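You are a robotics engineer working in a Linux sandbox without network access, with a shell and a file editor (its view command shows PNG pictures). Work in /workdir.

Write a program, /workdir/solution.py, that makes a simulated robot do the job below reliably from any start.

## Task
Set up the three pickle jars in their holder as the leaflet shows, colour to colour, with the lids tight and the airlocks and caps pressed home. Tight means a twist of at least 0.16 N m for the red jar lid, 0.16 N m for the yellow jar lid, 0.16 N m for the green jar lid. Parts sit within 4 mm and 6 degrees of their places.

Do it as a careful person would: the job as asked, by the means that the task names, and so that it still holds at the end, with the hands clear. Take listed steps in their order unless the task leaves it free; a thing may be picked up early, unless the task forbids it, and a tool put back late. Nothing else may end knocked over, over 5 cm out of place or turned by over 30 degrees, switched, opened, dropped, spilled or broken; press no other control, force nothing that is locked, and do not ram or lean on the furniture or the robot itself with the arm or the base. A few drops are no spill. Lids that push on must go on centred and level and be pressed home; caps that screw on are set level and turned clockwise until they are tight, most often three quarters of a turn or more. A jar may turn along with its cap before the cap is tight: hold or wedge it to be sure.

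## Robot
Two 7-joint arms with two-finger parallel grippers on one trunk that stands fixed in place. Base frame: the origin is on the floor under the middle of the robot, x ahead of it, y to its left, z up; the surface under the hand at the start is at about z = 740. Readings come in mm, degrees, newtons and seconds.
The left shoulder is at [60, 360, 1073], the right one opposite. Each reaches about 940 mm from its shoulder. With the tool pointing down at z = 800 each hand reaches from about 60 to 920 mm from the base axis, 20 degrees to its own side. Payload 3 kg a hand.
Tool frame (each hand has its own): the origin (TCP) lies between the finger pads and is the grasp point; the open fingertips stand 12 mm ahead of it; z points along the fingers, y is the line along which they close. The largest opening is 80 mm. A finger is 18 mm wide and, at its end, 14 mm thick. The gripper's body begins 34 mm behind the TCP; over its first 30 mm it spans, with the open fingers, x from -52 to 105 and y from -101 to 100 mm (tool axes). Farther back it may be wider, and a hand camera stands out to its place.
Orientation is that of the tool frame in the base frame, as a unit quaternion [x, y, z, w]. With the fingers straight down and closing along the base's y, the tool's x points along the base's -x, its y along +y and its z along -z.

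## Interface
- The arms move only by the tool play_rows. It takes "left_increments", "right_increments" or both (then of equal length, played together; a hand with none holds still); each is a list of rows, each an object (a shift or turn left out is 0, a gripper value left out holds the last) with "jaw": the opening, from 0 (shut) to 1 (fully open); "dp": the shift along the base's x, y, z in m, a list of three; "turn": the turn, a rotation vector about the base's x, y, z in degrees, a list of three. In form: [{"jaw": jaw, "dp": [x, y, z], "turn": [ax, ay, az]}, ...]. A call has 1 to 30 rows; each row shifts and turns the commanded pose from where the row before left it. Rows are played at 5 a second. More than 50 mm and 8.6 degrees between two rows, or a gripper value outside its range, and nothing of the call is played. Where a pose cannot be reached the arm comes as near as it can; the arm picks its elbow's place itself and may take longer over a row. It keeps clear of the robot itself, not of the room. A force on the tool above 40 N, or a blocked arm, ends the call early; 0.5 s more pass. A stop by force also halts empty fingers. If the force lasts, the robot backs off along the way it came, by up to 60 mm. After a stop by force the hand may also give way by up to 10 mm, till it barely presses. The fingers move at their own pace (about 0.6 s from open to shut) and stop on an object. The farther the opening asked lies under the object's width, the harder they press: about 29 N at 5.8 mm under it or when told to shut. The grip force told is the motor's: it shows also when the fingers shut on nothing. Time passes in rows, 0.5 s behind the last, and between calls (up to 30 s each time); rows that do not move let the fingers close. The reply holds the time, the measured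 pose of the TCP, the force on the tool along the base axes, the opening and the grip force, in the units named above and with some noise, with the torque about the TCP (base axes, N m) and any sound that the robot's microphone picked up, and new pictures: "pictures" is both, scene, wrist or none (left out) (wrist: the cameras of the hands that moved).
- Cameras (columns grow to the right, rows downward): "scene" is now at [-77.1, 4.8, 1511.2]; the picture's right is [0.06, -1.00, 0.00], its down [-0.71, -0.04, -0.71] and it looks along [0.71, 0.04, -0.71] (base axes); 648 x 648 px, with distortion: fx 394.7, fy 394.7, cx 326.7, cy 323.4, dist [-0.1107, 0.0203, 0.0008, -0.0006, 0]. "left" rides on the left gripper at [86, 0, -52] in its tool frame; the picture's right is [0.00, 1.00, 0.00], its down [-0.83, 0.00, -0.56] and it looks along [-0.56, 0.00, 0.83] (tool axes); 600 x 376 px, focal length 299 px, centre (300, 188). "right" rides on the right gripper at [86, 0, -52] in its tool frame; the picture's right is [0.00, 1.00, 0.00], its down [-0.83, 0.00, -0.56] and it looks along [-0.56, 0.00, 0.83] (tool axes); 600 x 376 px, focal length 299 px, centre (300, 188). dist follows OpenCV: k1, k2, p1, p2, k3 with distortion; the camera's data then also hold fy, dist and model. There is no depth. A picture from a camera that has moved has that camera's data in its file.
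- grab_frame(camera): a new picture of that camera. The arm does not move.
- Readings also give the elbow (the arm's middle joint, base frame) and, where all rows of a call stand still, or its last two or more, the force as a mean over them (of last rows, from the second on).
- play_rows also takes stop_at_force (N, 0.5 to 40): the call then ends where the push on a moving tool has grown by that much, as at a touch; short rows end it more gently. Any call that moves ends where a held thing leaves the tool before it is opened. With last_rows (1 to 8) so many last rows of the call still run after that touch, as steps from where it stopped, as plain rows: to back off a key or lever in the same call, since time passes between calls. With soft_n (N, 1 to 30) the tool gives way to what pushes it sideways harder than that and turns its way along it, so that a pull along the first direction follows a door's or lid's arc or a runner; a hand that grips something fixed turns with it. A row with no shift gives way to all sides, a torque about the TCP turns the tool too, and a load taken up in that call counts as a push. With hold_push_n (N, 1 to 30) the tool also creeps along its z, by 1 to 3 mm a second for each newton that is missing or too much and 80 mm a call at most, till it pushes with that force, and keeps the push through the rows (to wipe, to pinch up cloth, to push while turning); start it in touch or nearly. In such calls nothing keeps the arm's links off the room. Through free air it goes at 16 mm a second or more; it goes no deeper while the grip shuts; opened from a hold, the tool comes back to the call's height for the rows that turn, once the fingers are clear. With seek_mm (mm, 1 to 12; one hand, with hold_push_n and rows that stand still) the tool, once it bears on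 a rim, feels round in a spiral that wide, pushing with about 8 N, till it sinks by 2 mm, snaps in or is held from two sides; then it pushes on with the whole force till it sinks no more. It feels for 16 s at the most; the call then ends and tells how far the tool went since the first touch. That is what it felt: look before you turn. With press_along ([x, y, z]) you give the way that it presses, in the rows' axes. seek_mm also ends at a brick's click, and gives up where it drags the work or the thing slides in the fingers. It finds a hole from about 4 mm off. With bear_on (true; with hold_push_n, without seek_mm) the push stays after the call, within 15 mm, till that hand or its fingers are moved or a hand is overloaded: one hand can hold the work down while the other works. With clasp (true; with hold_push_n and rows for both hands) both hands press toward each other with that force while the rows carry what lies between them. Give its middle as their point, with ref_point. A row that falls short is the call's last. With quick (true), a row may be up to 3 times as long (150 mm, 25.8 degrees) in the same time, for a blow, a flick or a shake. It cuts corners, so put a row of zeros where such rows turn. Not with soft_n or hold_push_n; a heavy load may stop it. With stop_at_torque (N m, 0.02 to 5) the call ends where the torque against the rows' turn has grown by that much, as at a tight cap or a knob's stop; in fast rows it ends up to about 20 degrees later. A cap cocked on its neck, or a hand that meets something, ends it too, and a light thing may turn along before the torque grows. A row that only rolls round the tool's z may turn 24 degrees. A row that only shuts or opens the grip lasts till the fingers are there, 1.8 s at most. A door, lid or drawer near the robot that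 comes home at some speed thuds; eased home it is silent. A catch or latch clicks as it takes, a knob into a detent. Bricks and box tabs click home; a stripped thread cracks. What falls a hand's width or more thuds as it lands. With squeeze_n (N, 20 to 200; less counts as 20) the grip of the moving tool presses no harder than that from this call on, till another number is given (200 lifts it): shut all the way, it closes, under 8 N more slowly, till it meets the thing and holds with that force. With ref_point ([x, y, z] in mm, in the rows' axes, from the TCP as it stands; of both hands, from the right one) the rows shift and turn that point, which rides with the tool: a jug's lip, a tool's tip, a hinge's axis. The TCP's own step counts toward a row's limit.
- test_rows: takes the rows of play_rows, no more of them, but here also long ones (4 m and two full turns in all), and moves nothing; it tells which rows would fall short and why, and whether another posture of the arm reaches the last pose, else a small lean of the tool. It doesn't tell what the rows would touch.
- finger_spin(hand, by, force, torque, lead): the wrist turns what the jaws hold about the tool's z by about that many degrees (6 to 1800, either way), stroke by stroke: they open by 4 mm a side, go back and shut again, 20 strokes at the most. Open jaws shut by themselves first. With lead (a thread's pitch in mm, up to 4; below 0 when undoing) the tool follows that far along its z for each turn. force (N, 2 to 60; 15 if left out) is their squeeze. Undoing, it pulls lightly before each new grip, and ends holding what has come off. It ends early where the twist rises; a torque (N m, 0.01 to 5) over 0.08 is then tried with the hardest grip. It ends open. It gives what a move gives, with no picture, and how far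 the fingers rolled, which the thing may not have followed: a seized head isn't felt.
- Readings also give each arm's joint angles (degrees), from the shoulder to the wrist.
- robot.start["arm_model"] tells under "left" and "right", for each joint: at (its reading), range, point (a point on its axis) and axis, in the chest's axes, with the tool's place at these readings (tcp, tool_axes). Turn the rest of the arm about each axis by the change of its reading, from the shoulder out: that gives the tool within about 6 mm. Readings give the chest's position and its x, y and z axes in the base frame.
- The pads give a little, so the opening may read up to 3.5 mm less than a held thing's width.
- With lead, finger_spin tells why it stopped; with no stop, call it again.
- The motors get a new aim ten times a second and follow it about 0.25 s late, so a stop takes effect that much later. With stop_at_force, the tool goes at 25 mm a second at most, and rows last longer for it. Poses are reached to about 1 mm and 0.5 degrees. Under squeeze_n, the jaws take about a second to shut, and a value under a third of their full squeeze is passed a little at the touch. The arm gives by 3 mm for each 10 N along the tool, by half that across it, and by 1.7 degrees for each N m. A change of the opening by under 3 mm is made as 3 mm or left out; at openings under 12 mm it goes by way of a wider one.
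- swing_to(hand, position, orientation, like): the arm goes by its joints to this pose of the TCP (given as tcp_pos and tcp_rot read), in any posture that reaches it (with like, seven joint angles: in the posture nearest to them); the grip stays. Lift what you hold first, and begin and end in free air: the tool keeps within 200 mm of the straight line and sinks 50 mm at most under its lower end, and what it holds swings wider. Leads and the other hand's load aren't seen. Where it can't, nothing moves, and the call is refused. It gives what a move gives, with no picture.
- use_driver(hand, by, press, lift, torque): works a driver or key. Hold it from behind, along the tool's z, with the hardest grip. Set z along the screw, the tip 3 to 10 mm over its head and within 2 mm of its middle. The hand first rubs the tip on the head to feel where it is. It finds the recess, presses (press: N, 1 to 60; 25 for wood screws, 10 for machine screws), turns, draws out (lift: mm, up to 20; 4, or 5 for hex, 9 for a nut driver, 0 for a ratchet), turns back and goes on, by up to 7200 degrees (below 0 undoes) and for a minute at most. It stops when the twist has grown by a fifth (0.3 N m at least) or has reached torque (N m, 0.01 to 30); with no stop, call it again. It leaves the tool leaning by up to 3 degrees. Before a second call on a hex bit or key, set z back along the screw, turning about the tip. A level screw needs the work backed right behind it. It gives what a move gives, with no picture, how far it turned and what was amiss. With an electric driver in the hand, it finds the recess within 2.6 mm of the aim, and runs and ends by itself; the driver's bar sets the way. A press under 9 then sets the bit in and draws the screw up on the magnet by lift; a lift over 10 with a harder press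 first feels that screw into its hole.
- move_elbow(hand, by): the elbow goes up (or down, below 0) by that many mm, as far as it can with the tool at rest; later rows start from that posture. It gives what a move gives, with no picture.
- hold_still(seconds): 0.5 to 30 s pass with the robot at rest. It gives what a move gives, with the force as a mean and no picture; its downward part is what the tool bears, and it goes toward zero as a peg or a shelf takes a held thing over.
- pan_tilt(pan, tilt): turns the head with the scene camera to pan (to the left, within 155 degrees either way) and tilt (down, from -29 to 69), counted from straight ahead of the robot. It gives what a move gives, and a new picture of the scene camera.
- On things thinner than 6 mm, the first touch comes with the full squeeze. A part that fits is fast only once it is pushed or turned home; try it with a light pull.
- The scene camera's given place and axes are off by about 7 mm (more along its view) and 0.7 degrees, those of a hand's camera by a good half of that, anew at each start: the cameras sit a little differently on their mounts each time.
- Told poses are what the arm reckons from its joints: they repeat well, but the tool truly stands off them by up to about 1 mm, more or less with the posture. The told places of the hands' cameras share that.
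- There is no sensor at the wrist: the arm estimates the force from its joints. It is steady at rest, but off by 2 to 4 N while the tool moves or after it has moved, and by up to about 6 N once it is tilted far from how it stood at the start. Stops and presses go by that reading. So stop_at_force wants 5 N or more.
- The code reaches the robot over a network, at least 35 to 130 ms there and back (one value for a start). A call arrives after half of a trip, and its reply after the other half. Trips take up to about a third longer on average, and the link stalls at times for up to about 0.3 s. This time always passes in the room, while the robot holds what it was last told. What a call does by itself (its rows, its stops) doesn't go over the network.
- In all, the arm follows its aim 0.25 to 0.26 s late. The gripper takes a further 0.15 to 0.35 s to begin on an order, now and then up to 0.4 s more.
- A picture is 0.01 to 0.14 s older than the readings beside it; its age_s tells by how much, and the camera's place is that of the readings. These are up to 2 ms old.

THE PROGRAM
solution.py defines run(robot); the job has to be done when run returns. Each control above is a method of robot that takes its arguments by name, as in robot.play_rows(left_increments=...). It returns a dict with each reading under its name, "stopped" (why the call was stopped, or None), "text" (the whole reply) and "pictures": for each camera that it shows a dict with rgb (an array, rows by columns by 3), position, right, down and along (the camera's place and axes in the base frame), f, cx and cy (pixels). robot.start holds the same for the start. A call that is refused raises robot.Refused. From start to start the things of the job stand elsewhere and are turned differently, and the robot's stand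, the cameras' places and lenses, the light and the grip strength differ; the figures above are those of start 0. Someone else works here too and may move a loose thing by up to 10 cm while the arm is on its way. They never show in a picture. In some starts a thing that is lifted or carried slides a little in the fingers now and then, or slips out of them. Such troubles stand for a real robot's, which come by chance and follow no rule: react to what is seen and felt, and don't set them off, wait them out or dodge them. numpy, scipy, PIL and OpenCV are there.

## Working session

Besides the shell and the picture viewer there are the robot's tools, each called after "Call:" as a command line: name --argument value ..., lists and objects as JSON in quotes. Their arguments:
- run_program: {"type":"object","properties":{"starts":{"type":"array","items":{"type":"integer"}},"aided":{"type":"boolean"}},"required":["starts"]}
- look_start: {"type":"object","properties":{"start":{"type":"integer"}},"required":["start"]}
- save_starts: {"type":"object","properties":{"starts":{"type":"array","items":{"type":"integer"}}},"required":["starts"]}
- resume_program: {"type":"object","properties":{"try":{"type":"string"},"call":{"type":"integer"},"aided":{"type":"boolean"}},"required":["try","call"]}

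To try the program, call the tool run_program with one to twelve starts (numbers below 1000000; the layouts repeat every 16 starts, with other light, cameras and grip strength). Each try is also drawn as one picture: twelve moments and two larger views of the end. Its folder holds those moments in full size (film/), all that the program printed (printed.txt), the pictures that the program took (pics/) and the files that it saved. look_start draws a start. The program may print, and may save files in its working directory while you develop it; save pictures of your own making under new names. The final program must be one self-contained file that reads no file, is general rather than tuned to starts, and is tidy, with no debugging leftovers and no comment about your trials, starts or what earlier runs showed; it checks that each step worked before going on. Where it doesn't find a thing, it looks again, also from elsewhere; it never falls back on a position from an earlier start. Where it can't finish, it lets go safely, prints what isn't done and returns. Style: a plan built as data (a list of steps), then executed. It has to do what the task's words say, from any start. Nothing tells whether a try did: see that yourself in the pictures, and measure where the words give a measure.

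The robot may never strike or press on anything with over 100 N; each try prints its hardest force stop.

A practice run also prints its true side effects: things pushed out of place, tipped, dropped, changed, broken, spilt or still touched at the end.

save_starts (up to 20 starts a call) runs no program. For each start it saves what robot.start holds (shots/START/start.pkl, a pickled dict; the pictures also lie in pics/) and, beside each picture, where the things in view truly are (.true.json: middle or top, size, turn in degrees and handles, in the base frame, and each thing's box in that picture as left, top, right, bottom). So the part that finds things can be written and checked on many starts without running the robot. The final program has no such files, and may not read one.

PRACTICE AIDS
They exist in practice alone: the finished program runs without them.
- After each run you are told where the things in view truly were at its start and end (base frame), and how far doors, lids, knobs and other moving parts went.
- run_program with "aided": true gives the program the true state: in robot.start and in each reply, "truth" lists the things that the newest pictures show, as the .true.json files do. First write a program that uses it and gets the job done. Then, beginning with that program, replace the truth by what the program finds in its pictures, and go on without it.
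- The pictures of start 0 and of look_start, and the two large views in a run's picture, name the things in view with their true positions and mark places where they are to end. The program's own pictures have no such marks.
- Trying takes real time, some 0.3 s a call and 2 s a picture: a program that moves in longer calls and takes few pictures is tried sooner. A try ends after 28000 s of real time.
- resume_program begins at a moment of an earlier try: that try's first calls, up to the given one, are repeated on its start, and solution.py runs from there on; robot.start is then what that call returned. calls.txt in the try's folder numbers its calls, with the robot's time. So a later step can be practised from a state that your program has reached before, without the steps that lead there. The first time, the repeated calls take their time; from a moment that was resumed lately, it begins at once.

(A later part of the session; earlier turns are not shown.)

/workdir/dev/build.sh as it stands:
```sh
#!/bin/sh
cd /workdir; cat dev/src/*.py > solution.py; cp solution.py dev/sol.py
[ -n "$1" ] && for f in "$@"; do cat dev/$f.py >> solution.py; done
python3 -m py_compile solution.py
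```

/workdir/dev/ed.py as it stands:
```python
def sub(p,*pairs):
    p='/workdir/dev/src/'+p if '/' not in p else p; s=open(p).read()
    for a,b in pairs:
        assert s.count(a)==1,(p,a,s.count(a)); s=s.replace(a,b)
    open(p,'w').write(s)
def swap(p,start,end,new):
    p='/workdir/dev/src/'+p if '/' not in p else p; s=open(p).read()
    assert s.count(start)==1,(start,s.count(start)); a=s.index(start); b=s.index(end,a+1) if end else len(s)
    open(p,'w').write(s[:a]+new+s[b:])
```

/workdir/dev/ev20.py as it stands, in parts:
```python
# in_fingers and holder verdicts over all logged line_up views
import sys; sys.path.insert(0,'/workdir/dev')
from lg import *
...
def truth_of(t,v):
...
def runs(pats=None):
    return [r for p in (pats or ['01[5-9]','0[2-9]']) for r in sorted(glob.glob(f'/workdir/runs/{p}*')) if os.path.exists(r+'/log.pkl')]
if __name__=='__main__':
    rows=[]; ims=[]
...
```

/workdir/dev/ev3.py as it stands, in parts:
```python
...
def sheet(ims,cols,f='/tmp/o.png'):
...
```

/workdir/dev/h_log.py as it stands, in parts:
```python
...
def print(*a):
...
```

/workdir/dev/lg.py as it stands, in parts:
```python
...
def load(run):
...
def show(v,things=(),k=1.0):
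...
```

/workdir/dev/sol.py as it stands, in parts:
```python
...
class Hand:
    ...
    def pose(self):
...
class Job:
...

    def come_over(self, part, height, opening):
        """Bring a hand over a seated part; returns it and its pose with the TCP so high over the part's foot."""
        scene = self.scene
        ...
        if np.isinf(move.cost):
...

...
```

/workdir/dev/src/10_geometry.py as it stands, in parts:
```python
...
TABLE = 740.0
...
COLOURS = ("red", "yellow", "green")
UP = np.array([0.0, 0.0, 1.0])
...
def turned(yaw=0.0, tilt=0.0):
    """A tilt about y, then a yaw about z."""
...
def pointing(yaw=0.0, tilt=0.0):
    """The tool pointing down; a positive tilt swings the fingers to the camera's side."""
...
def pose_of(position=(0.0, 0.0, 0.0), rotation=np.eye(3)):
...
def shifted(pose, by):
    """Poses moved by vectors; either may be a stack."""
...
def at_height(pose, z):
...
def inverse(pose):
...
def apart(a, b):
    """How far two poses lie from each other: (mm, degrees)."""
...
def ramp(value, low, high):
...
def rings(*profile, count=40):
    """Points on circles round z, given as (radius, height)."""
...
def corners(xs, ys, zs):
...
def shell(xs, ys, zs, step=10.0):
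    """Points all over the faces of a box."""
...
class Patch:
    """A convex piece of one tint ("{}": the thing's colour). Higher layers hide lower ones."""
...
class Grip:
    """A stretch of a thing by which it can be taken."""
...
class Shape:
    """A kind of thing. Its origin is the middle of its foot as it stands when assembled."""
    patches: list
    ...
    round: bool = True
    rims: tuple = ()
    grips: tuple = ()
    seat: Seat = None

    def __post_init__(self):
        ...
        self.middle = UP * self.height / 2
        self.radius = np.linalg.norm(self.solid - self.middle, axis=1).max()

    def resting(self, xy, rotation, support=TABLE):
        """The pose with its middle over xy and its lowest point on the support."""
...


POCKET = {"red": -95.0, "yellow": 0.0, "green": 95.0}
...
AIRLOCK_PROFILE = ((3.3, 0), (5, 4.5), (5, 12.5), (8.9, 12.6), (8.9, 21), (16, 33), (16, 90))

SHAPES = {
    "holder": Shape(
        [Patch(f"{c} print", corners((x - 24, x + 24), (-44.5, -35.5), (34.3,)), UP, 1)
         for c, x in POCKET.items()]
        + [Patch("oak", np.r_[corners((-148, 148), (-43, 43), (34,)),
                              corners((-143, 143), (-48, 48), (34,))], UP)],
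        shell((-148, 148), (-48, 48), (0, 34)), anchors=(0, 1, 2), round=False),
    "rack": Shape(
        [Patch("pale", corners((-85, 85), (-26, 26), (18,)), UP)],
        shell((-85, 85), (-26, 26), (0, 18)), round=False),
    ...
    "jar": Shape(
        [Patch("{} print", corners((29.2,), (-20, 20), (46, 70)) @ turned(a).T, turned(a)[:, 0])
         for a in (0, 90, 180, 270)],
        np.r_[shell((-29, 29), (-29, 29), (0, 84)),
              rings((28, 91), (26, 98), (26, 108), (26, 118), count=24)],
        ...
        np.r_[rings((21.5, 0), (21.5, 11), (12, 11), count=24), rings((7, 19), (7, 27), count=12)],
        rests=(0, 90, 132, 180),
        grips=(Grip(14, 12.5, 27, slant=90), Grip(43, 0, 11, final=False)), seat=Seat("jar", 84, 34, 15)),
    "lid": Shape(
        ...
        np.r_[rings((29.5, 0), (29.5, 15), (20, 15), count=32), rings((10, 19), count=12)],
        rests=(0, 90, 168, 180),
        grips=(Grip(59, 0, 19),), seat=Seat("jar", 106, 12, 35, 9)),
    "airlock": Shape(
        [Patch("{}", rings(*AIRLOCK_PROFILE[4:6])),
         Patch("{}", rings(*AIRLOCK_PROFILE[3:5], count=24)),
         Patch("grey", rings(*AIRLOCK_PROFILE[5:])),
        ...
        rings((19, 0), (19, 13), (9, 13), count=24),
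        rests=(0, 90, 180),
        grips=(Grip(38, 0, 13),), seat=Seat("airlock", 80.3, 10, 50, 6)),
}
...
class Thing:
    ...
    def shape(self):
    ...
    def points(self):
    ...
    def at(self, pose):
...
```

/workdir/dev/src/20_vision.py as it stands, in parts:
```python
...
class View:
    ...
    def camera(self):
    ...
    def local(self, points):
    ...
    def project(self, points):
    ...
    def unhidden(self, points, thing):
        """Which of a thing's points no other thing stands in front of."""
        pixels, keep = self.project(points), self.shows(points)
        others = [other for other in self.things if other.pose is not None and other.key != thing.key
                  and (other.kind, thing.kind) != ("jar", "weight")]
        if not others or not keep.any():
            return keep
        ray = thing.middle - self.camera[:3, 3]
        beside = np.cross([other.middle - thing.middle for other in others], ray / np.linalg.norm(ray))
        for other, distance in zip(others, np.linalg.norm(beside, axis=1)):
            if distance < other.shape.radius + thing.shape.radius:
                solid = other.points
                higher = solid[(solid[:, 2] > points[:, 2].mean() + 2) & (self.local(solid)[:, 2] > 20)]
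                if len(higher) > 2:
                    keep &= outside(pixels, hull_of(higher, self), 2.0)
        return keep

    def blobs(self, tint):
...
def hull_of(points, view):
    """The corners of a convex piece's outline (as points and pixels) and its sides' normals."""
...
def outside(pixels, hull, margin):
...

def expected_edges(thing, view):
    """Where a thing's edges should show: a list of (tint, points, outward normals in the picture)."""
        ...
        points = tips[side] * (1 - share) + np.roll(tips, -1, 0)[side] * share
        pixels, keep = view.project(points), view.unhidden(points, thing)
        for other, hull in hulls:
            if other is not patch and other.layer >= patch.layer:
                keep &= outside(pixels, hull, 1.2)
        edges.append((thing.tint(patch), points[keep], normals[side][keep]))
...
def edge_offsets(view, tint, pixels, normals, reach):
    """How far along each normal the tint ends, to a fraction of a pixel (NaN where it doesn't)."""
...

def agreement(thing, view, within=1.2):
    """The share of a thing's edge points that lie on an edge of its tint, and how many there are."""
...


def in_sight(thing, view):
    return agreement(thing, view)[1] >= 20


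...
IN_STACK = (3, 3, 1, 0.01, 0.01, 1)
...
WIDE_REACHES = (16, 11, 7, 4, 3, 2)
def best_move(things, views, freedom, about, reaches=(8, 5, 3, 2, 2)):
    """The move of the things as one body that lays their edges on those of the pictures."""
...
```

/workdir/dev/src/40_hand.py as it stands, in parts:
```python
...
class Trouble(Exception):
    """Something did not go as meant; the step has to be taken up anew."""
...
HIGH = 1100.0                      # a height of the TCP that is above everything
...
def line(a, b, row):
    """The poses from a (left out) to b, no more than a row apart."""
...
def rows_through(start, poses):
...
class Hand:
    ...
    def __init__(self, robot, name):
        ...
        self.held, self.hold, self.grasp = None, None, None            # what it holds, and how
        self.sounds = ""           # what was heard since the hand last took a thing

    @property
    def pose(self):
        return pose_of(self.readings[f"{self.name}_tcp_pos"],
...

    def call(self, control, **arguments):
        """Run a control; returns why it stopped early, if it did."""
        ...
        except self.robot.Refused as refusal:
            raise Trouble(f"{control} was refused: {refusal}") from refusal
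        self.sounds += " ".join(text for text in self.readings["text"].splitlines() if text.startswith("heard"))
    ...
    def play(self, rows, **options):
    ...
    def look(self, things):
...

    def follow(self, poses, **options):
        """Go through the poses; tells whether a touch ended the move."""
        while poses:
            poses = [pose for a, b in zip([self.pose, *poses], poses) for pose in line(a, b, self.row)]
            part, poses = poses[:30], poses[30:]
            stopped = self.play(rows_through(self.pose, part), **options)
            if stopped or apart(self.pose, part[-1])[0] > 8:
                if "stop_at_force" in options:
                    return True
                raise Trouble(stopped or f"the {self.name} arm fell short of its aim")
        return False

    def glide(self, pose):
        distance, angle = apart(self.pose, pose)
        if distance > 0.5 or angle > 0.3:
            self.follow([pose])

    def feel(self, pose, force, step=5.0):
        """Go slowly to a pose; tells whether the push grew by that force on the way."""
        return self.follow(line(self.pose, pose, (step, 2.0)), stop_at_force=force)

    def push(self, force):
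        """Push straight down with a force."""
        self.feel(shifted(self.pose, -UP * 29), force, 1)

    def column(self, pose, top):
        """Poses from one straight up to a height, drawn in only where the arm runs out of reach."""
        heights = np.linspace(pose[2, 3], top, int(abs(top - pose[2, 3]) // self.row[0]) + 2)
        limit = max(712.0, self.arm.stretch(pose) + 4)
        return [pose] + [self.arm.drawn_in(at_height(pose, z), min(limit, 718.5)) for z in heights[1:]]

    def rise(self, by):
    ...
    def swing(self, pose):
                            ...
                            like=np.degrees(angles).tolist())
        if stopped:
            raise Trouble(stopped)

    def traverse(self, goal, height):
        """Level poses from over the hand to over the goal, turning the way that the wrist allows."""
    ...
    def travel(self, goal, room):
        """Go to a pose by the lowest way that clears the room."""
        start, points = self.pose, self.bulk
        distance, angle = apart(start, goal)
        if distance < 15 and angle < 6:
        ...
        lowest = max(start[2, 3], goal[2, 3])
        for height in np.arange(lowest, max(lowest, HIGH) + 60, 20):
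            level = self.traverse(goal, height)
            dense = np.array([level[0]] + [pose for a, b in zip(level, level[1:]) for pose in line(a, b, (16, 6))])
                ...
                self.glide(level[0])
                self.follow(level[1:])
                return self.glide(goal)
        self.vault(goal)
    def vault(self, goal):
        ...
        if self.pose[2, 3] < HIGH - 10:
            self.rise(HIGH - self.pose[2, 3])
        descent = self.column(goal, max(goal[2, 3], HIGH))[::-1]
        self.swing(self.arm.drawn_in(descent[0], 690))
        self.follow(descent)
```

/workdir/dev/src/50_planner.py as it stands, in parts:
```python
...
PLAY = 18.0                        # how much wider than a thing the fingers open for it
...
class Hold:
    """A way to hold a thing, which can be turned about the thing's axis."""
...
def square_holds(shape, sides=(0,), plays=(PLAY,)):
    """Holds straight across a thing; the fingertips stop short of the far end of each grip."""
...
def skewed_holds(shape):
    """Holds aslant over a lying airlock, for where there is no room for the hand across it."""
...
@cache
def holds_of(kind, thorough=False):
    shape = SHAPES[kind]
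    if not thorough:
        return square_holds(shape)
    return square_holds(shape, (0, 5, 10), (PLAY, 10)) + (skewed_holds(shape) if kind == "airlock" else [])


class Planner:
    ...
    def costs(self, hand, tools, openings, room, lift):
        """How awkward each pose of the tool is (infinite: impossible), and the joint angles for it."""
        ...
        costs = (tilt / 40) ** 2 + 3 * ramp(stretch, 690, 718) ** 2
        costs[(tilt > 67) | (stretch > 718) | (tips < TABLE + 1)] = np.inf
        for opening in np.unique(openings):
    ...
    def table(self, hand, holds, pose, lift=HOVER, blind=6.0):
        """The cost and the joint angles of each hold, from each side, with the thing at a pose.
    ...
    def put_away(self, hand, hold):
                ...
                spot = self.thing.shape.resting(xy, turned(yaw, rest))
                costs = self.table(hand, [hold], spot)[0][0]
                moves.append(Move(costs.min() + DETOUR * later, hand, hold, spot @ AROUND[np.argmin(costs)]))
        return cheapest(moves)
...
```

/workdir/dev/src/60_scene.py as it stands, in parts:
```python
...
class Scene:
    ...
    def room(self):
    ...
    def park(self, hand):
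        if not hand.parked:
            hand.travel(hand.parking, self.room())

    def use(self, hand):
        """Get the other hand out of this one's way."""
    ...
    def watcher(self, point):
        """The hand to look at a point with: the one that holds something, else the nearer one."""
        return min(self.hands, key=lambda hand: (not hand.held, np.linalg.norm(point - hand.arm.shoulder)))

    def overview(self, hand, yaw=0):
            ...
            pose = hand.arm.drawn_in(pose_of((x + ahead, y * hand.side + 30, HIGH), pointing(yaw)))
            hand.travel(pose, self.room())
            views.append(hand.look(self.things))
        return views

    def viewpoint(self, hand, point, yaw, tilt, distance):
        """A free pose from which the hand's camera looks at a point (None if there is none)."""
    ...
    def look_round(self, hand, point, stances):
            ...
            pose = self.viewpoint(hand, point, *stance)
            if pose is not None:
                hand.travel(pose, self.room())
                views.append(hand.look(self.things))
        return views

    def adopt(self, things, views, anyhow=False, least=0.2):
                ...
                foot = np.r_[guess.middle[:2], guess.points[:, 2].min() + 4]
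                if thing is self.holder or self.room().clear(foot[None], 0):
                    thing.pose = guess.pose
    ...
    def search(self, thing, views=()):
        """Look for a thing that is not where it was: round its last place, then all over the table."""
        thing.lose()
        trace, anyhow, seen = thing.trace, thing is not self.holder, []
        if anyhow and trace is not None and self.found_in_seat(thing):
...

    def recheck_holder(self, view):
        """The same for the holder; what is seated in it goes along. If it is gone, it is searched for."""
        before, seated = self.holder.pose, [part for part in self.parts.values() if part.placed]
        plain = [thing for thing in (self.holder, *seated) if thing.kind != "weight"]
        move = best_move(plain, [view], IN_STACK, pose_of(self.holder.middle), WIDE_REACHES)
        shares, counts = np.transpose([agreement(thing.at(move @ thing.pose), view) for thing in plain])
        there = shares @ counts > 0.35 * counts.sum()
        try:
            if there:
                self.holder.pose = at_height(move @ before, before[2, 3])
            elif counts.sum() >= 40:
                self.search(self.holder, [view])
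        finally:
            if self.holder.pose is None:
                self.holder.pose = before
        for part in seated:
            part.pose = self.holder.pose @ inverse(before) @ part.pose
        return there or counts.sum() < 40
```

```bash
cd /workdir; git init -q . 2>/dev/null; printf 'runs/\nshots/\nstart*/\n*.pkl\n*.png\n__pycache__/\n' > .gitignore; git add -A >/dev/null 2>&1; git -c user.name=d -c user.email=d@d commit -qm "before context 5" ; cat > /tmp/e1.py <<'E'
import sys; sys.path.insert(0,'/workdir/dev')
from ed import *
sub('10_geometry.py',
 ('''        [Patch("{}", rings(*AIRLOCK_PROFILE[4:6])),
         Patch("{}", rings(*AIRLOCK_PROFILE[3:5], count=24)),''',
  '''        [Patch("{}", rings(*AIRLOCK_PROFILE[4:6]), -UP, 0, -0.88),
         Patch("{}", rings(*AIRLOCK_PROFILE[3:5], count=24), -UP, 0, -0.88),'''),
 ('''    rims: tuple = ()
''','''    rims: tuple = ()
    disc: float = None             # a flat thing's thickness at its edge
'''),
 ('''        rests=(0, 90, 132, 180),
''','''        rests=(0, 90, 132, 180), disc=11.8,
'''),
 ('''        rests=(0, 90, 168, 180),
''','''        rests=(0, 90, 168, 180), disc=15,
'''),
 ('''        rests=(0, 90, 180),
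''','''        rests=(0, 90, 180), disc=13,
'''),
 ('''        self.radius = np.linalg.norm(self.solid - self.middle, axis=1).max()
''','''        self.radius = np.linalg.norm(self.solid - self.middle, axis=1).max()
        self.girth = np.linalg.norm(self.solid[:, :2], axis=1).max()
'''))
sub('20_vision.py',
 ('''                solid = other.points
                higher = solid[(solid[:, 2] > points[:, 2].mean() + 2) & (self.local(solid)[:, 2] > 20)]
                if len(higher) > 2:
                    keep &= outside(pixels, hull_of(higher, self), 2.0)
''','''                solid = other.points
                depths = self.local(solid)[:, 2]
                before = (solid[:, 2] > points[:, 2].mean() + 2) & (depths > 20) & (depths < farthest)
                if before.sum() > 2:
                    keep &= outside(pixels, hull_of(solid[before], self), 2.0)
'''),
 ('''        ray = thing.middle - self.camera[:3, 3]
''','''        ray, farthest = thing.middle - self.camera[:3, 3], self.local(points)[:, 2].max() + 10
'''),
 ('''        pixels, keep = view.project(points), view.unhidden(points, thing)
        for other''','''        pixels, keep = view.project(points), view.unhidden(points, thing)
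        if patch.tint == "{}" and thing.shape.disc:
            keep &= ~glinting(thing, points, view)
        for other'''),
 ('''def expected_edges(''','''def glinting(thing, points, view):
    """Which points lie on a glossy top face that is seen so flat that it loses its colour."""
    to_camera, axis = view.camera[:3, 3] - points, thing.pose[:3, 2]
    slant = to_camera @ axis / np.linalg.norm(to_camera, axis=1)
    return ((points - thing.pose[:3, 3]) @ axis > thing.shape.disc - 1.5) & (slant > 0) & (slant < 0.42)


def expected_edges('''))
E
python3 /tmp/e1.py; dev/build.sh; cat > dev/ev21.py <<'E'
# holder verdicts, per patch
from ev20 import *
def patches(t,v):
    return [(tint,len(P),float(np.mean(abs(edge_offsets(v,tint,v.project(P),N,2))<1.2))) for tint,P,N in expected_edges(t,v)]
if __name__=='__main__':
  ims=[]; rows=[]
  for r in runs(sys.argv[1:] or ['018']):
    name=os.path.basename(r)
    for v in load(name):
        if v.tag[-1] not in('line_up','come_over'): continue
        H=v.T['holder',None]; x=truth_of(H,v)
        plain=[t for t in v.things if t.kind=='holder' or t.placed and t.kind in('jar','lid')]
        out=[]
        for off in ((0,0),(25,10),(0,45),(-15,-95)):
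            P=[t.at(shifted(t.pose,(*off,0))) for t in plain]
            move=best_move(P,[v],IN_STACK,pose_of(H.middle),WIDE_REACHES); P=[t.at(move@t.pose) for t in P]
            L=[p for t in P for p in patches(t,v)]; n=sum(p[1] for p in L)
            out.append((n,sum(p[1]*p[2] for p in L)/max(n,1),max([p[2] for p in L if p[1]>=25] or [0]),np.linalg.norm((P[0].middle-H.middle)[:2])))
            if off==(0,0): P0=P; e=(P[0].middle-x['centre'])[:2] if x else np.zeros(2)
        rows.append(np.ravel(out))
        if out[0][0]<60 or out[0][1]<.45 or np.linalg.norm(e)>3: print(name,v.n,v.held,np.round(out[0],2),e.round(1)); ims.append(show(v,P0,.66))
  R=np.array(rows); print(len(R))
  for k in range(4):
      ok=(R[:,4*k+3]>6)|(k==0); print(ok.sum(),'share',np.percentile(R[ok,4*k+1],[0,5,50,95,100]).round(2),'best',np.percentile(R[ok,4*k+2],[0,5,50,95,100]).round(2),'n',np.percentile(R[ok,4*k],[0,5,50]).round())
  if ims: sheet(ims[:20],5)
E
python3 dev/ev20.py 018 | grep -v weight; time python3 dev/ev21.py
```

```text
018_start101 132 red jar ag 0.99/120 err [-0.5  2.1  2.4] lean 0.2/0 prior [-0.1  2.   1.4] 0.3 slant 10
018_start101 328 yellow airlock ag 0.63/199 err [-1.3  0.4 -0.4] lean 1.3/0 prior [-0.2 -0.1  0.2] 0.1 slant 35
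018_start101 330 yellow airlock ag 0.63/199 err [-1.6  0.5  0.2] lean 0.1/1 prior [-1.2  0.9  0.4] 0.4 slant 34
018_start102 362 green airlock ag 0.73/200 err [0.5 2.1 1.1] lean 2.8/0 prior [ 0.5 -0.1  0.5] 0.2 slant 65
018_start102 384 yellow cap ag 1.00/48 err [ 1.3  0.6 -2.6] lean 1.9/0 prior [ 0.6 -0.5 -1.8] 0.1 slant 20
018_start102 389 yellow cap ag 1.00/49 err [ 3.  -0.1 -2. ] lean 9.2/12 prior [ 5.2 -0.2 -5.1] 0.2 slant 32
018_start102 441 yellow cap ag 1.00/52 err [ 2.9 -0.7 -2. ] lean 9.6/13 prior [ 3.9 -1.1 -5. ] 0.4 slant 32
018_start102 616 yellow cap ag 1.00/49 err [ 3.5 -0.6 -2.3] lean 9.0/12 prior [ 5.4 -0.7 -5. ] 0.3 slant 32
018_start103 369 yellow airlock ag 0.79/205 err [-1.  -1.3  0.3] lean 2.8/0 prior [-0.8  0.6 -0.1] 0.3 slant 60
018_start103 371 yellow airlock ag 0.85/206 err [-0.3 -0.8 -0.2] lean 0.4/3 prior [-0.3 -1.7 -0.2] 0.1 slant 58
018_start104 368 yellow airlock ag 0.00/0 err [0.5 0.2 0.6] lean 0.0/1 prior [0.5 0.2 0.6] 0.0 slant 60
018_start105 522 yellow airlock ag 0.88/206 err [ 0.3 -1.3 -0.3] lean 0.3/3 prior [ 0.4 -1.  -0.4] 0.1 slant 58
018_start106 403 yellow airlock ag 0.45/208 err [ 0.  -1.8  0.4] lean 1.9/1 prior [-0.1 -0.8  0.1] 0.2 slant 65
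jar 27 med [1.63 0.29 0.99 1.03 0.21] p90 [2.1  0.7  1.   1.59 0.53] max [3.3 1.2 1.  2.5 0.7]
lid 28 med [1.29 0.52 0.94 0.87 0.22] p90 [2.1  1.17 0.98 1.6  0.56] max [2.4 1.6 1.  2.5 0.8]
airlock 28 med [1.31 0.93 0.89 1.21 0.3 ] p90 [1.83 2.59 0.99 1.82 0.92] max [2.5 2.8 1.  2.1 2.9]
cap 20 med [1.48 0.51 1.   1.51 0.26] p90 [ 3.59  2.82  1.    6.53 11.7 ] max [ 4.2  3.4  1.   7.4 12.6]
018_start101 244 None [7.97e+02 4.30e-01 8.90e-01 1.66e+00] [-2.5 -0.3]
018_start103 197 ('jar', 'green') [292.     0.44   0.97   0.68] [ 0.6 -0.1]
018_start103 345 None [7.11e+02 5.10e-01 9.10e-01 1.54e+00] [-2.9 -2.4]
018_start104 303 ('lid', 'red') [1.101e+03 4.200e-01 9.600e-01 1.000e+00] [-2.  -0.9]
018_start105 430 None [7.79e+02 5.00e-01 9.20e-01 3.84e+00] [-2.9  2.1]
018_start105 453 ('lid', 'red') [2.029e+03 4.100e-01 8.100e-01 4.070e+00] [-2.2 -1.9]
018_start105 455 ('lid', 'red') [1.953e+03 4.800e-01 9.000e-01 1.400e+00] [-3.5 -2.5]
018_start106 160 ('jar', 'green') [265.     0.44   0.99   1.54] [-0.1 -0.3]
018_start106 311 None [6.93e+02 5.10e-01 9.10e-01 9.20e-01] [-3.3  0.2]
018_start106 339 None [5.92e+02 4.60e-01 1.00e+00 2.95e+00] [-3.8 -0.7]
018_start108 226 ('jar', 'green') [5.35e+02 3.20e-01 9.60e-01 1.82e+00] [0.9 0.5]
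018_start108 581 None [5.61e+02 4.80e-01 8.20e-01 2.28e+00] [-3.4 -0. ]
154
154 share [0.32 0.48 0.81 0.91 0.99] best [0.81 0.9  1.   1.   1.  ] n [118. 206. 528.]
154 share [0.   0.01 0.06 0.19 0.37] best [0.   0.03 0.17 0.53 0.74] n [ 35.  86. 320.]
154 share [0.   0.01 0.09 0.27 0.79] best [0.   0.   0.28 0.64 0.91] n [ 93. 189. 472.]
154 share [0.   0.   0.03 0.36 0.93] best [0.   0.   0.17 0.97 1.  ] n [  0.  44. 358.]bash: git: command not found

real	0m54.348s
user	0m59.025s
sys	0m0.275s
```

View /tmp/o.png

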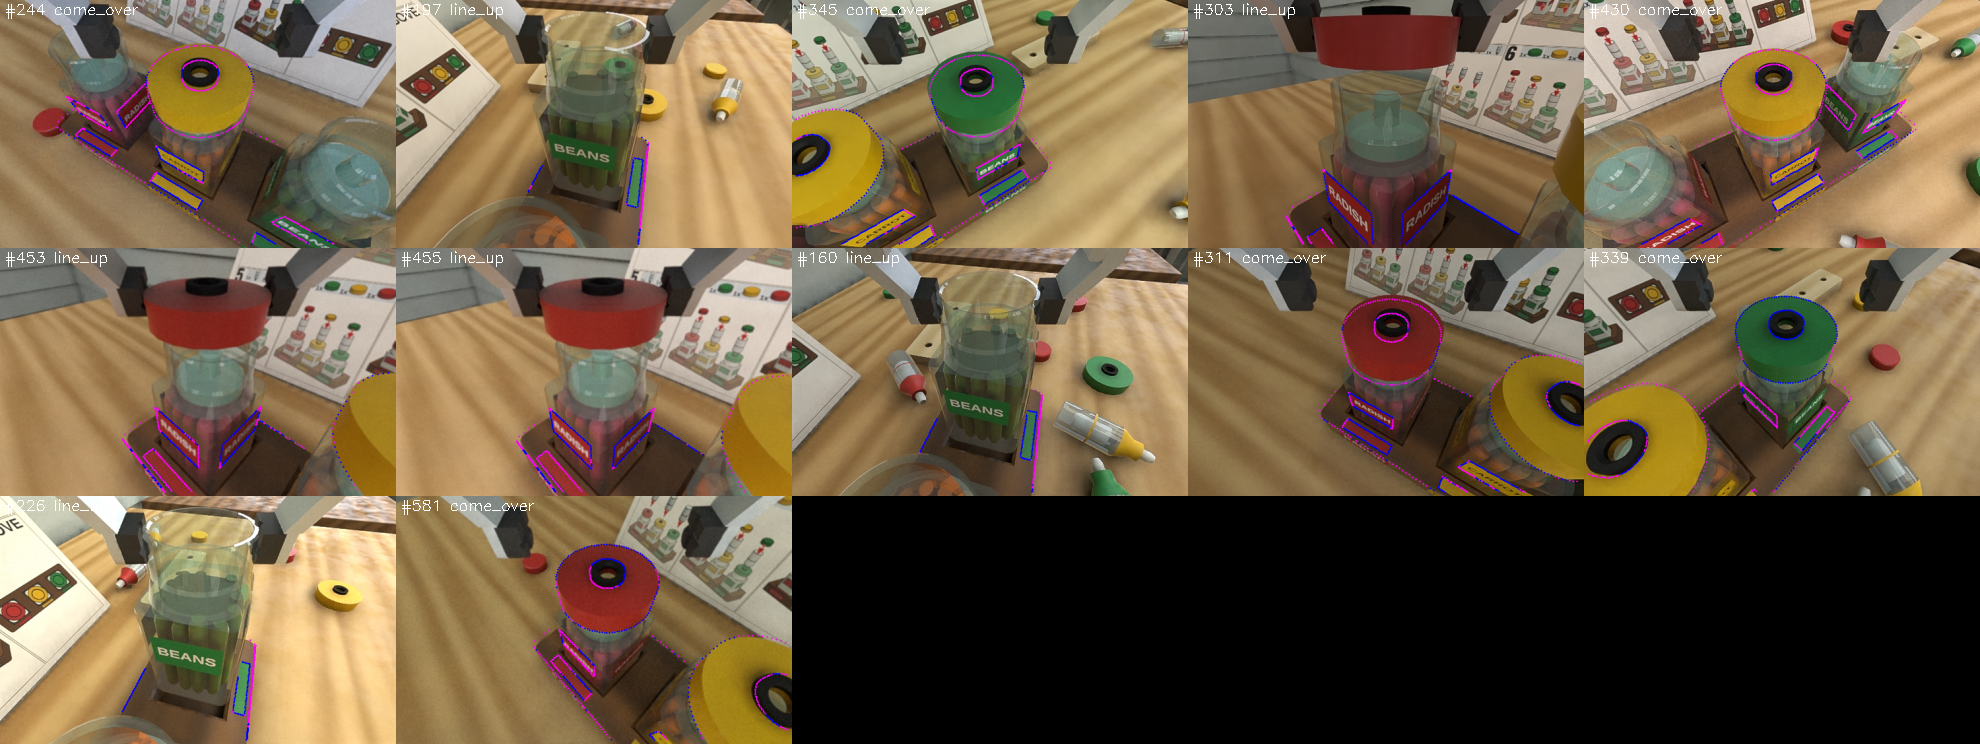

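```bash
cd /workdir; rm -f .gitignore; mkdir -p dev/bak; cp -r dev/src dev/bak/src_c5a; sed -i "s/if p\[1\]>=25\] or \[0\]/if p[1]>=25 and p[0] not in('oak','black')] or [-1]/; s/or t.placed and t.kind in('jar','lid')\]/or t.placed and t.kind in(('jar','lid') if v.tag[-1]=='line_up' else ('jar',))]/; s/out\[0\]\[1\]<.45/out[0][2]<.85/" dev/ev21.py; python3 dev/ev21.py 018 017 016
```

```text
018_start101 374 ('airlock', 'green') [230.     0.74   0.     1.51] [-1.  -0.8]
018_start101 376 ('airlock', 'green') [192.     0.76   0.76   1.46] [-2.5 -0.8]
018_start102 322 ('airlock', 'yellow') [2.26e+02 8.10e-01 2.20e-01 2.97e+00] [-0.2  1.8]
018_start102 342 ('airlock', 'red') [118.    0.9  -1.    1.7] [-0.3 -0. ]
018_start102 362 ('airlock', 'green') [212.     0.75   0.54   2.43] [-0.6  2.3]
018_start102 384 ('cap', 'yellow') [529.     0.65   0.85   2.46] [-0.5 -0.1]
018_start103 369 ('airlock', 'yellow') [215.     0.75   0.38   0.86] [-1.2 -1.9]
018_start103 371 ('airlock', 'yellow') [2.15e+02 7.70e-01 4.30e-01 1.70e-01] [-1.2 -1.8]
018_start103 396 ('airlock', 'red') [3.73e+02 8.20e-01 8.40e-01 2.40e-01] [-1.2 -2. ]
018_start103 418 ('airlock', 'green') [280.     0.84   0.78   2.63] [ 1.  -0.5]
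018_start105 453 ('lid', 'red') [2.029e+03 4.100e-01 8.100e-01 4.070e+00] [-2.2 -1.9]
018_start105 455 ('lid', 'red') [1.953e+03 4.800e-01 9.000e-01 1.400e+00] [-3.5 -2.5]
018_start105 520 ('airlock', 'yellow') [213.     0.77   0.65   2.46] [ 1.5 -1. ]
018_start105 522 ('airlock', 'yellow') [212.     0.75   0.72   0.59] [ 1.9 -1.5]
018_start105 547 ('airlock', 'red') [288.     0.77   0.84   3.28] [-1.3 -0.8]
018_start105 652 ('airlock', 'green') [241.     0.71   0.58   0.96] [-0.5 -0.3]
018_start106 403 ('airlock', 'yellow') [208.     0.75   0.38   2.61] [-1.6 -2. ]
018_start106 449 ('airlock', 'red') [270.     0.83   0.66   0.55] [-1.9 -2.1]
018_start107 418 ('airlock', 'yellow') [201.     0.75  -1.     0.65] [-1.8 -0.8]
018_start107 483 ('airlock', 'green') [181.     0.69   0.74   1.64] [-2.6 -1.5]
018_start107 485 ('airlock', 'green') [154.     0.81   0.81   0.77] [-2.7 -1.1]
018_start108 461 ('jar', 'green') [401.     0.8    0.83   1.59] [0.7 0.7]
018_start108 692 ('airlock', 'red') [264.     0.88   0.77   1.96] [-0.1 -0.2]
017_start0 387 ('airlock', 'yellow') [174.     0.82  -1.     2.08] [0.6 0.8]
017_start0 432 ('airlock', 'red') [133.     0.96  -1.     1.09] [-0.   1.7]
017_start0 456 ('airlock', 'green') [114.     1.    -1.     3.83] [-2.  -1.8]
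017_start0 458 ('airlock', 'green') [113.     0.99  -1.     0.53] [-1.8 -1.9]
016_start0 196 ('jar', 'green') [345.     0.86   0.79   1.75] [-0.5 -0.4]
016_start0 388 ('airlock', 'yellow') [172.     0.88  -1.     1.75] [0.1 1. ]
190
190 share [0.32 0.65 0.83 0.94 1.  ] best [-1.    0.38  1.    1.    1.  ] n [ 95. 186. 489.]
190 share [0.   0.01 0.07 0.23 0.87] best [-1.   -1.    0.1   0.48  0.63] n [ 35.  94. 288.]
190 share [0.   0.   0.09 0.26 0.79] best [-1.   -1.    0.08  0.21  0.4 ] n [ 35. 146. 436.]
190 share [0.   0.   0.03 0.32 0.93] best [-1.   -1.    0.    0.18  0.58] n [  0.  38. 314.]
```

```bash
cd /workdir; cat > /tmp/e2.py <<'E'
import sys; sys.path.insert(0,'/workdir/dev')
from ed import *
# ---- vision
swap('20_vision.py','def agreement(','def in_sight(','''def patch_shares(thing, view):
    """For each patch: its tint, how many edge points it should show, and the share found in place."""
    return [(tint, len(points), np.mean(abs(edge_offsets(view, tint, view.project(points), normals, 2)) < 1.2))
            for tint, points, normals in expected_edges(thing, view)]


def pooled(shares):
    count = sum(number for _, number, _ in shares)
    return sum(number * share for _, number, share in shares) / max(count, 1), count


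def agreement(thing, view):
    """The share of a thing's edge points that lie on an edge of its tint, and how many there are."""
    return pooled(patch_shares(thing, view))


''')
sub('20_vision.py',
 ('''                  and (other.kind, thing.kind) != ("jar", "weight")]''',
  '''                  and (other.kind, thing.kind) != ("jar", "weight")
                  and not (other.placed and thing.kind == "filled holder")]'''))
sub('10_geometry.py',
 ('''
SHAPES = {
    "holder": Shape(
        [Patch(f"{c} print", corners((x - 24, x + 24), (-44.5, -35.5), (34.3,)), UP, 1)
         for c, x in POCKET.items()]
        + [Patch("oak", np.r_[corners((-148, 148), (-43, 43), (34,)),
                              corners((-143, 143), (-48, 48), (34,))], UP)],
        shell((-148, 148), (-48, 48), (0, 34)), anchors=(0, 1, 2), round=False),
''','''MARKS = [Patch(f"{colour} print", corners((x - 24, x + 24), (-44.5, -35.5), (34.3,)), UP, 1)
         for colour, x in POCKET.items()]


def label(tint, yaw, foot=(0, 0, 0)):
    """The label on one face of a jar."""
    return Patch(tint, corners((29.2,), (-20, 20), (46, 70)) @ turned(yaw).T + foot, turned(yaw)[:, 0])


SHAPES = {
    "holder": Shape(
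        MARKS + [Patch("oak", np.r_[corners((-148, 148), (-43, 43), (34,)),
                                    corners((-143, 143), (-48, 48), (34,))], UP)],
        shell((-148, 148), (-48, 48), (0, 34)), anchors=(0, 1, 2), round=False),
    "filled holder": Shape(
        [replace(mark, facing=turned(-90, 60)[:, 2], least_slant=0.4) for mark in MARKS]
        + [label(f"{colour} print", yaw, (x, 0, 9)) for yaw in (-90, 90) for colour, x in POCKET.items()],
        shell((-148, 148), (-48, 48), (0, 34)), anchors=range(9), round=False),
'''),
 ('''        [Patch("{} print", corners((29.2,), (-20, 20), (46, 70)) @ turned(a).T, turned(a)[:, 0])
         for a in (0, 90, 180, 270)],
''','''        [label("{} print", yaw) for yaw in (0, 90, 180, 270)],
'''))
# ---- hand
sub('40_hand.py',
 ('''        self.sounds = ""           # what was heard since the hand last took a thing
''','''        self.sounds = ""           # what was heard since the hand last took a thing
        self.aim = self.pose       # where it last set out for
        self.misses = []           # the aims that turned out badly
'''),
 ('''    def call(self, control''','''    def miss(self, why):
        """The trouble to raise when the present aim turns out badly; later plans shun that aim."""
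        self.misses.append(self.aim)
        return Trouble(why)

    def call(self, control'''),
 ('''raise Trouble(f"{control} was refused''','''raise self.miss(f"{control} was refused'''),
 ('''        if stopped:
            raise Trouble(stopped)

    def traverse''','''        if stopped:
            raise self.miss(stopped)

    def traverse'''))
swap('40_hand.py','    def follow(','    def column(','''    def follow(self, poses, **options):
        """Go through the poses as far as the arm gets; tells whether that is to their end."""
        while poses:
            poses = [pose for a, b in zip([self.pose, *poses], poses) for pose in line(a, b, self.row)]
            part, poses = poses[:30], poses[30:]
            stopped = self.play(rows_through(self.pose, part), **options)
            if stopped and "stop_at_force" not in options:
                raise self.miss(stopped)
            if stopped or apart(self.pose, part[-1])[0] > 8:
                return False
        return True

    def go(self, poses):
        if not self.follow(poses):
            raise self.miss(f"the {self.name} arm fell short of its aim")

    def glide(self, pose):
        distance, angle = apart(self.pose, pose)
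        if distance > 0.5 or angle > 0.3:
            self.go([pose])

    def feel(self, pose, force, step=5.0):
        """Go slowly to a pose; tells whether the push grew by that force on the way."""
        return not self.follow(line(self.pose, pose, (step, 2.0)), stop_at_force=force)

    def push(self, force):
        """Push straight down with a force; tells whether something bore it."""
        return self.feel(shifted(self.pose, -UP * 29), force, 1)

''')
sub('40_hand.py',
 ('''        start, points = self.pose, self.bulk
''','''        start, points, self.aim = self.pose, self.bulk, goal
'''),
 ('''        for height in np.arange(lowest, max(lowest, HIGH) + 60, 20):
''','''        for height in (*np.arange(lowest, max(lowest, HIGH) + 60, 20), *np.arange(lowest - 40, start[2, 3], -40)):
'''),
 ('''                self.follow(level[1:])
''','''                self.go(level[1:])
'''),
 ('''            self.rise(HIGH - self.pose[2, 3])
''','''            self.rise(HIGH - self.pose[2, 3])
        if self.pose[2, 3] < HIGH - 30:
            raise self.miss(f"the {self.name} arm does not get high enough to swing")
'''),
 ('''        self.follow(descent)''','''        self.go(descent)'''))
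# ---- planner
sub('50_planner.py',
 ('''@cache
def holds_of(kind, thorough=False):
    shape = SHAPES[kind]
    if not thorough:
        return square_holds(shape)
    return square_holds(shape, (0, 5, 10), (PLAY, 10)) + (skewed_holds(shape) if kind == "airlock" else [])
''','''def face_holds(shape):
    """Holds by the two faces of a flat thing that stands on its edge."""
    grip = Grip(shape.disc, 0, shape.disc, final=False, leans=(50, 130))
    holds = []
    for way, skew, tilt in product((-90, 90), range(-45, 46, 15), range(-40, 41, 10)):
        rotation = pointing(0, way) @ turned(90 + skew, tilt)
        span = (shape.disc + 2 * shape.girth * abs(np.sin(np.radians(skew))) * 0.6) / np.cos(np.radians(skew))
        place = UP * shape.disc / 2 - (shape.girth - 7) * rotation[:, 2]
        holds.append(Hold(grip, pose_of(place, rotation), min(5 * np.ceil(span / 5) + 25, 80),
                          1.5 + 0.04 * abs(skew) + 0.02 * abs(tilt)))
    return holds


@cache
def holds_of(kind, thorough=False):
    shape = SHAPES[kind]
    if not thorough:
        return square_holds(shape)
    odd = skewed_holds(shape) if kind == "airlock" else face_holds(shape) if shape.disc else []
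    return square_holds(shape, (0, 5, 10), (PLAY, 10)) + odd
'''),
 ('''        costs[(tilt > 67)''','''        costs += 3 * ramp(-hand.side * (tools[:, 1, 3] - arm.WRIST[1] * tools[:, 1, 2]), 120, 300)
        for miss in hand.misses:
            costs += 4 * ((np.linalg.norm((tools - miss)[:, :3, 3], axis=1) < 90)
                          & ((tools * miss)[:, :3, :3].sum((1, 2)) > 1 + 2 * np.cos(np.radians(25))))
        costs[(tilt > 67)'''),
 ('''                costs = self.table(hand, [hold], spot)[0][0]
''','''                costs = self.table(hand, [hold], shifted(spot, UP * 4))[0][0]
'''))
# ---- scene
sub('60_scene.py',
 ('''            hand.travel(hand.parking, self.room())
''','''            hand.travel(hand.parking, self.room())
            hand.call("move_elbow", hand=hand.name, by=200)
'''),
 ('''        """The hand to look at a point with: the one that holds something, else the nearer one."""
        return min(self.hands, key=lambda hand: (not hand.held, np.linalg.norm(point - hand.arm.shoulder)))
''','''        """The hand to look at a point with: an empty one, and the nearer one of two."""
        return min(self.hands, key=lambda hand: (bool(hand.held), np.linalg.norm(point - hand.arm.shoulder)))

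    def picture_from(self, hand, pose):
        """A picture from a pose, in a list; the list is empty if the hand does not get there."""
        try:
            hand.travel(pose, self.room())
        except Trouble as trouble:
            print(f"look: {trouble}")
            return []
        return [hand.look(self.things)]
'''),
 ('''            hand.travel(pose, self.room())
            views.append(hand.look(self.things))
        return views

    def viewpoint''','''            views += self.picture_from(hand, pose)
        return views

    def viewpoint'''),
 ('''            if pose is not None:
                hand.travel(pose, self.room())
                views.append(hand.look(self.things))
''','''            if pose is not None:
                views += self.picture_from(hand, pose)
'''),
 ('''                if thing is self.holder or self.room()''','''                if "holder" in thing.kind or self.room()'''),
 ('''anyhow, seen = thing.trace, thing is not self.holder, []''','''anyhow, seen = thing.trace, thing.shape.seat is not None, []'''))
swap('60_scene.py','    def recheck_holder(',None,'''    def recheck_holder(self, view):
        """The same for the holder with what is fast in it. If it is gone, it is searched for."""
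        plain = [self.holder] + [part for part in self.parts.values() if part.fast and part.kind in ("jar", "lid")]
        move = best_move(plain, [view], IN_STACK, pose_of(self.holder.middle), WIDE_REACHES)
        shares = [share for thing in plain for share in patch_shares(thing.at(move @ thing.pose), view)]
        overall, count = pooled(shares)
        if overall > 0.45 or any(share > 0.7 and number >= 25 and tint.startswith(COLOURS)
                                 for tint, number, share in shares):
            self.move_holder(move @ self.holder.pose)
        elif count >= 40:
            self.search_holder()
            return False
        return True

    def search_holder(self):
        """Look for the holder; jars that stand in it hide its outline, so their labels count instead."""
        filled = any(part.placed for part in self.parts.values())
        found = Thing("filled holder" if filled else "holder", pose=self.holder.pose)
        self.search(found)
        self.move_holder(found.pose)

    def move_holder(self, pose):
        move = at_height(pose, TABLE) @ inverse(self.holder.pose)
        for thing in (self.holder, *[part for part in self.parts.values() if part.placed]):
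            thing.pose = move @ thing.pose
''')
sub('20_vision.py',('''other.pose is not None and other.key != thing.key
''','''other.pose is not None and other.key != thing.key
                  and not ("holder" in other.kind and "holder" in thing.kind)
'''))
E
python3 /tmp/e2.py; grep -n -A4 'def unhidden' dev/src/20_vision.py; sed -n '/def unhidden/,/return keep$/p' dev/src/20_vision.py
```

```text
91:    def unhidden(self, points, thing):
92-        """Which of a thing's points no other thing stands in front of."""
93-        pixels, keep = self.project(points), self.shows(points)
94-        others = [other for other in self.things if other.pose is not None and other.key != thing.key
95-                  and not ("holder" in other.kind and "holder" in thing.kind)
    def unhidden(self, points, thing):
        """Which of a thing's points no other thing stands in front of."""
        pixels, keep = self.project(points), self.shows(points)
        others = [other for other in self.things if other.pose is not None and other.key != thing.key
                  and not ("holder" in other.kind and "holder" in thing.kind)
                  and (other.kind, thing.kind) != ("jar", "weight")
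                  and not (other.placed and thing.kind == "filled holder")]
        if not others or not keep.any():
            return keep
```

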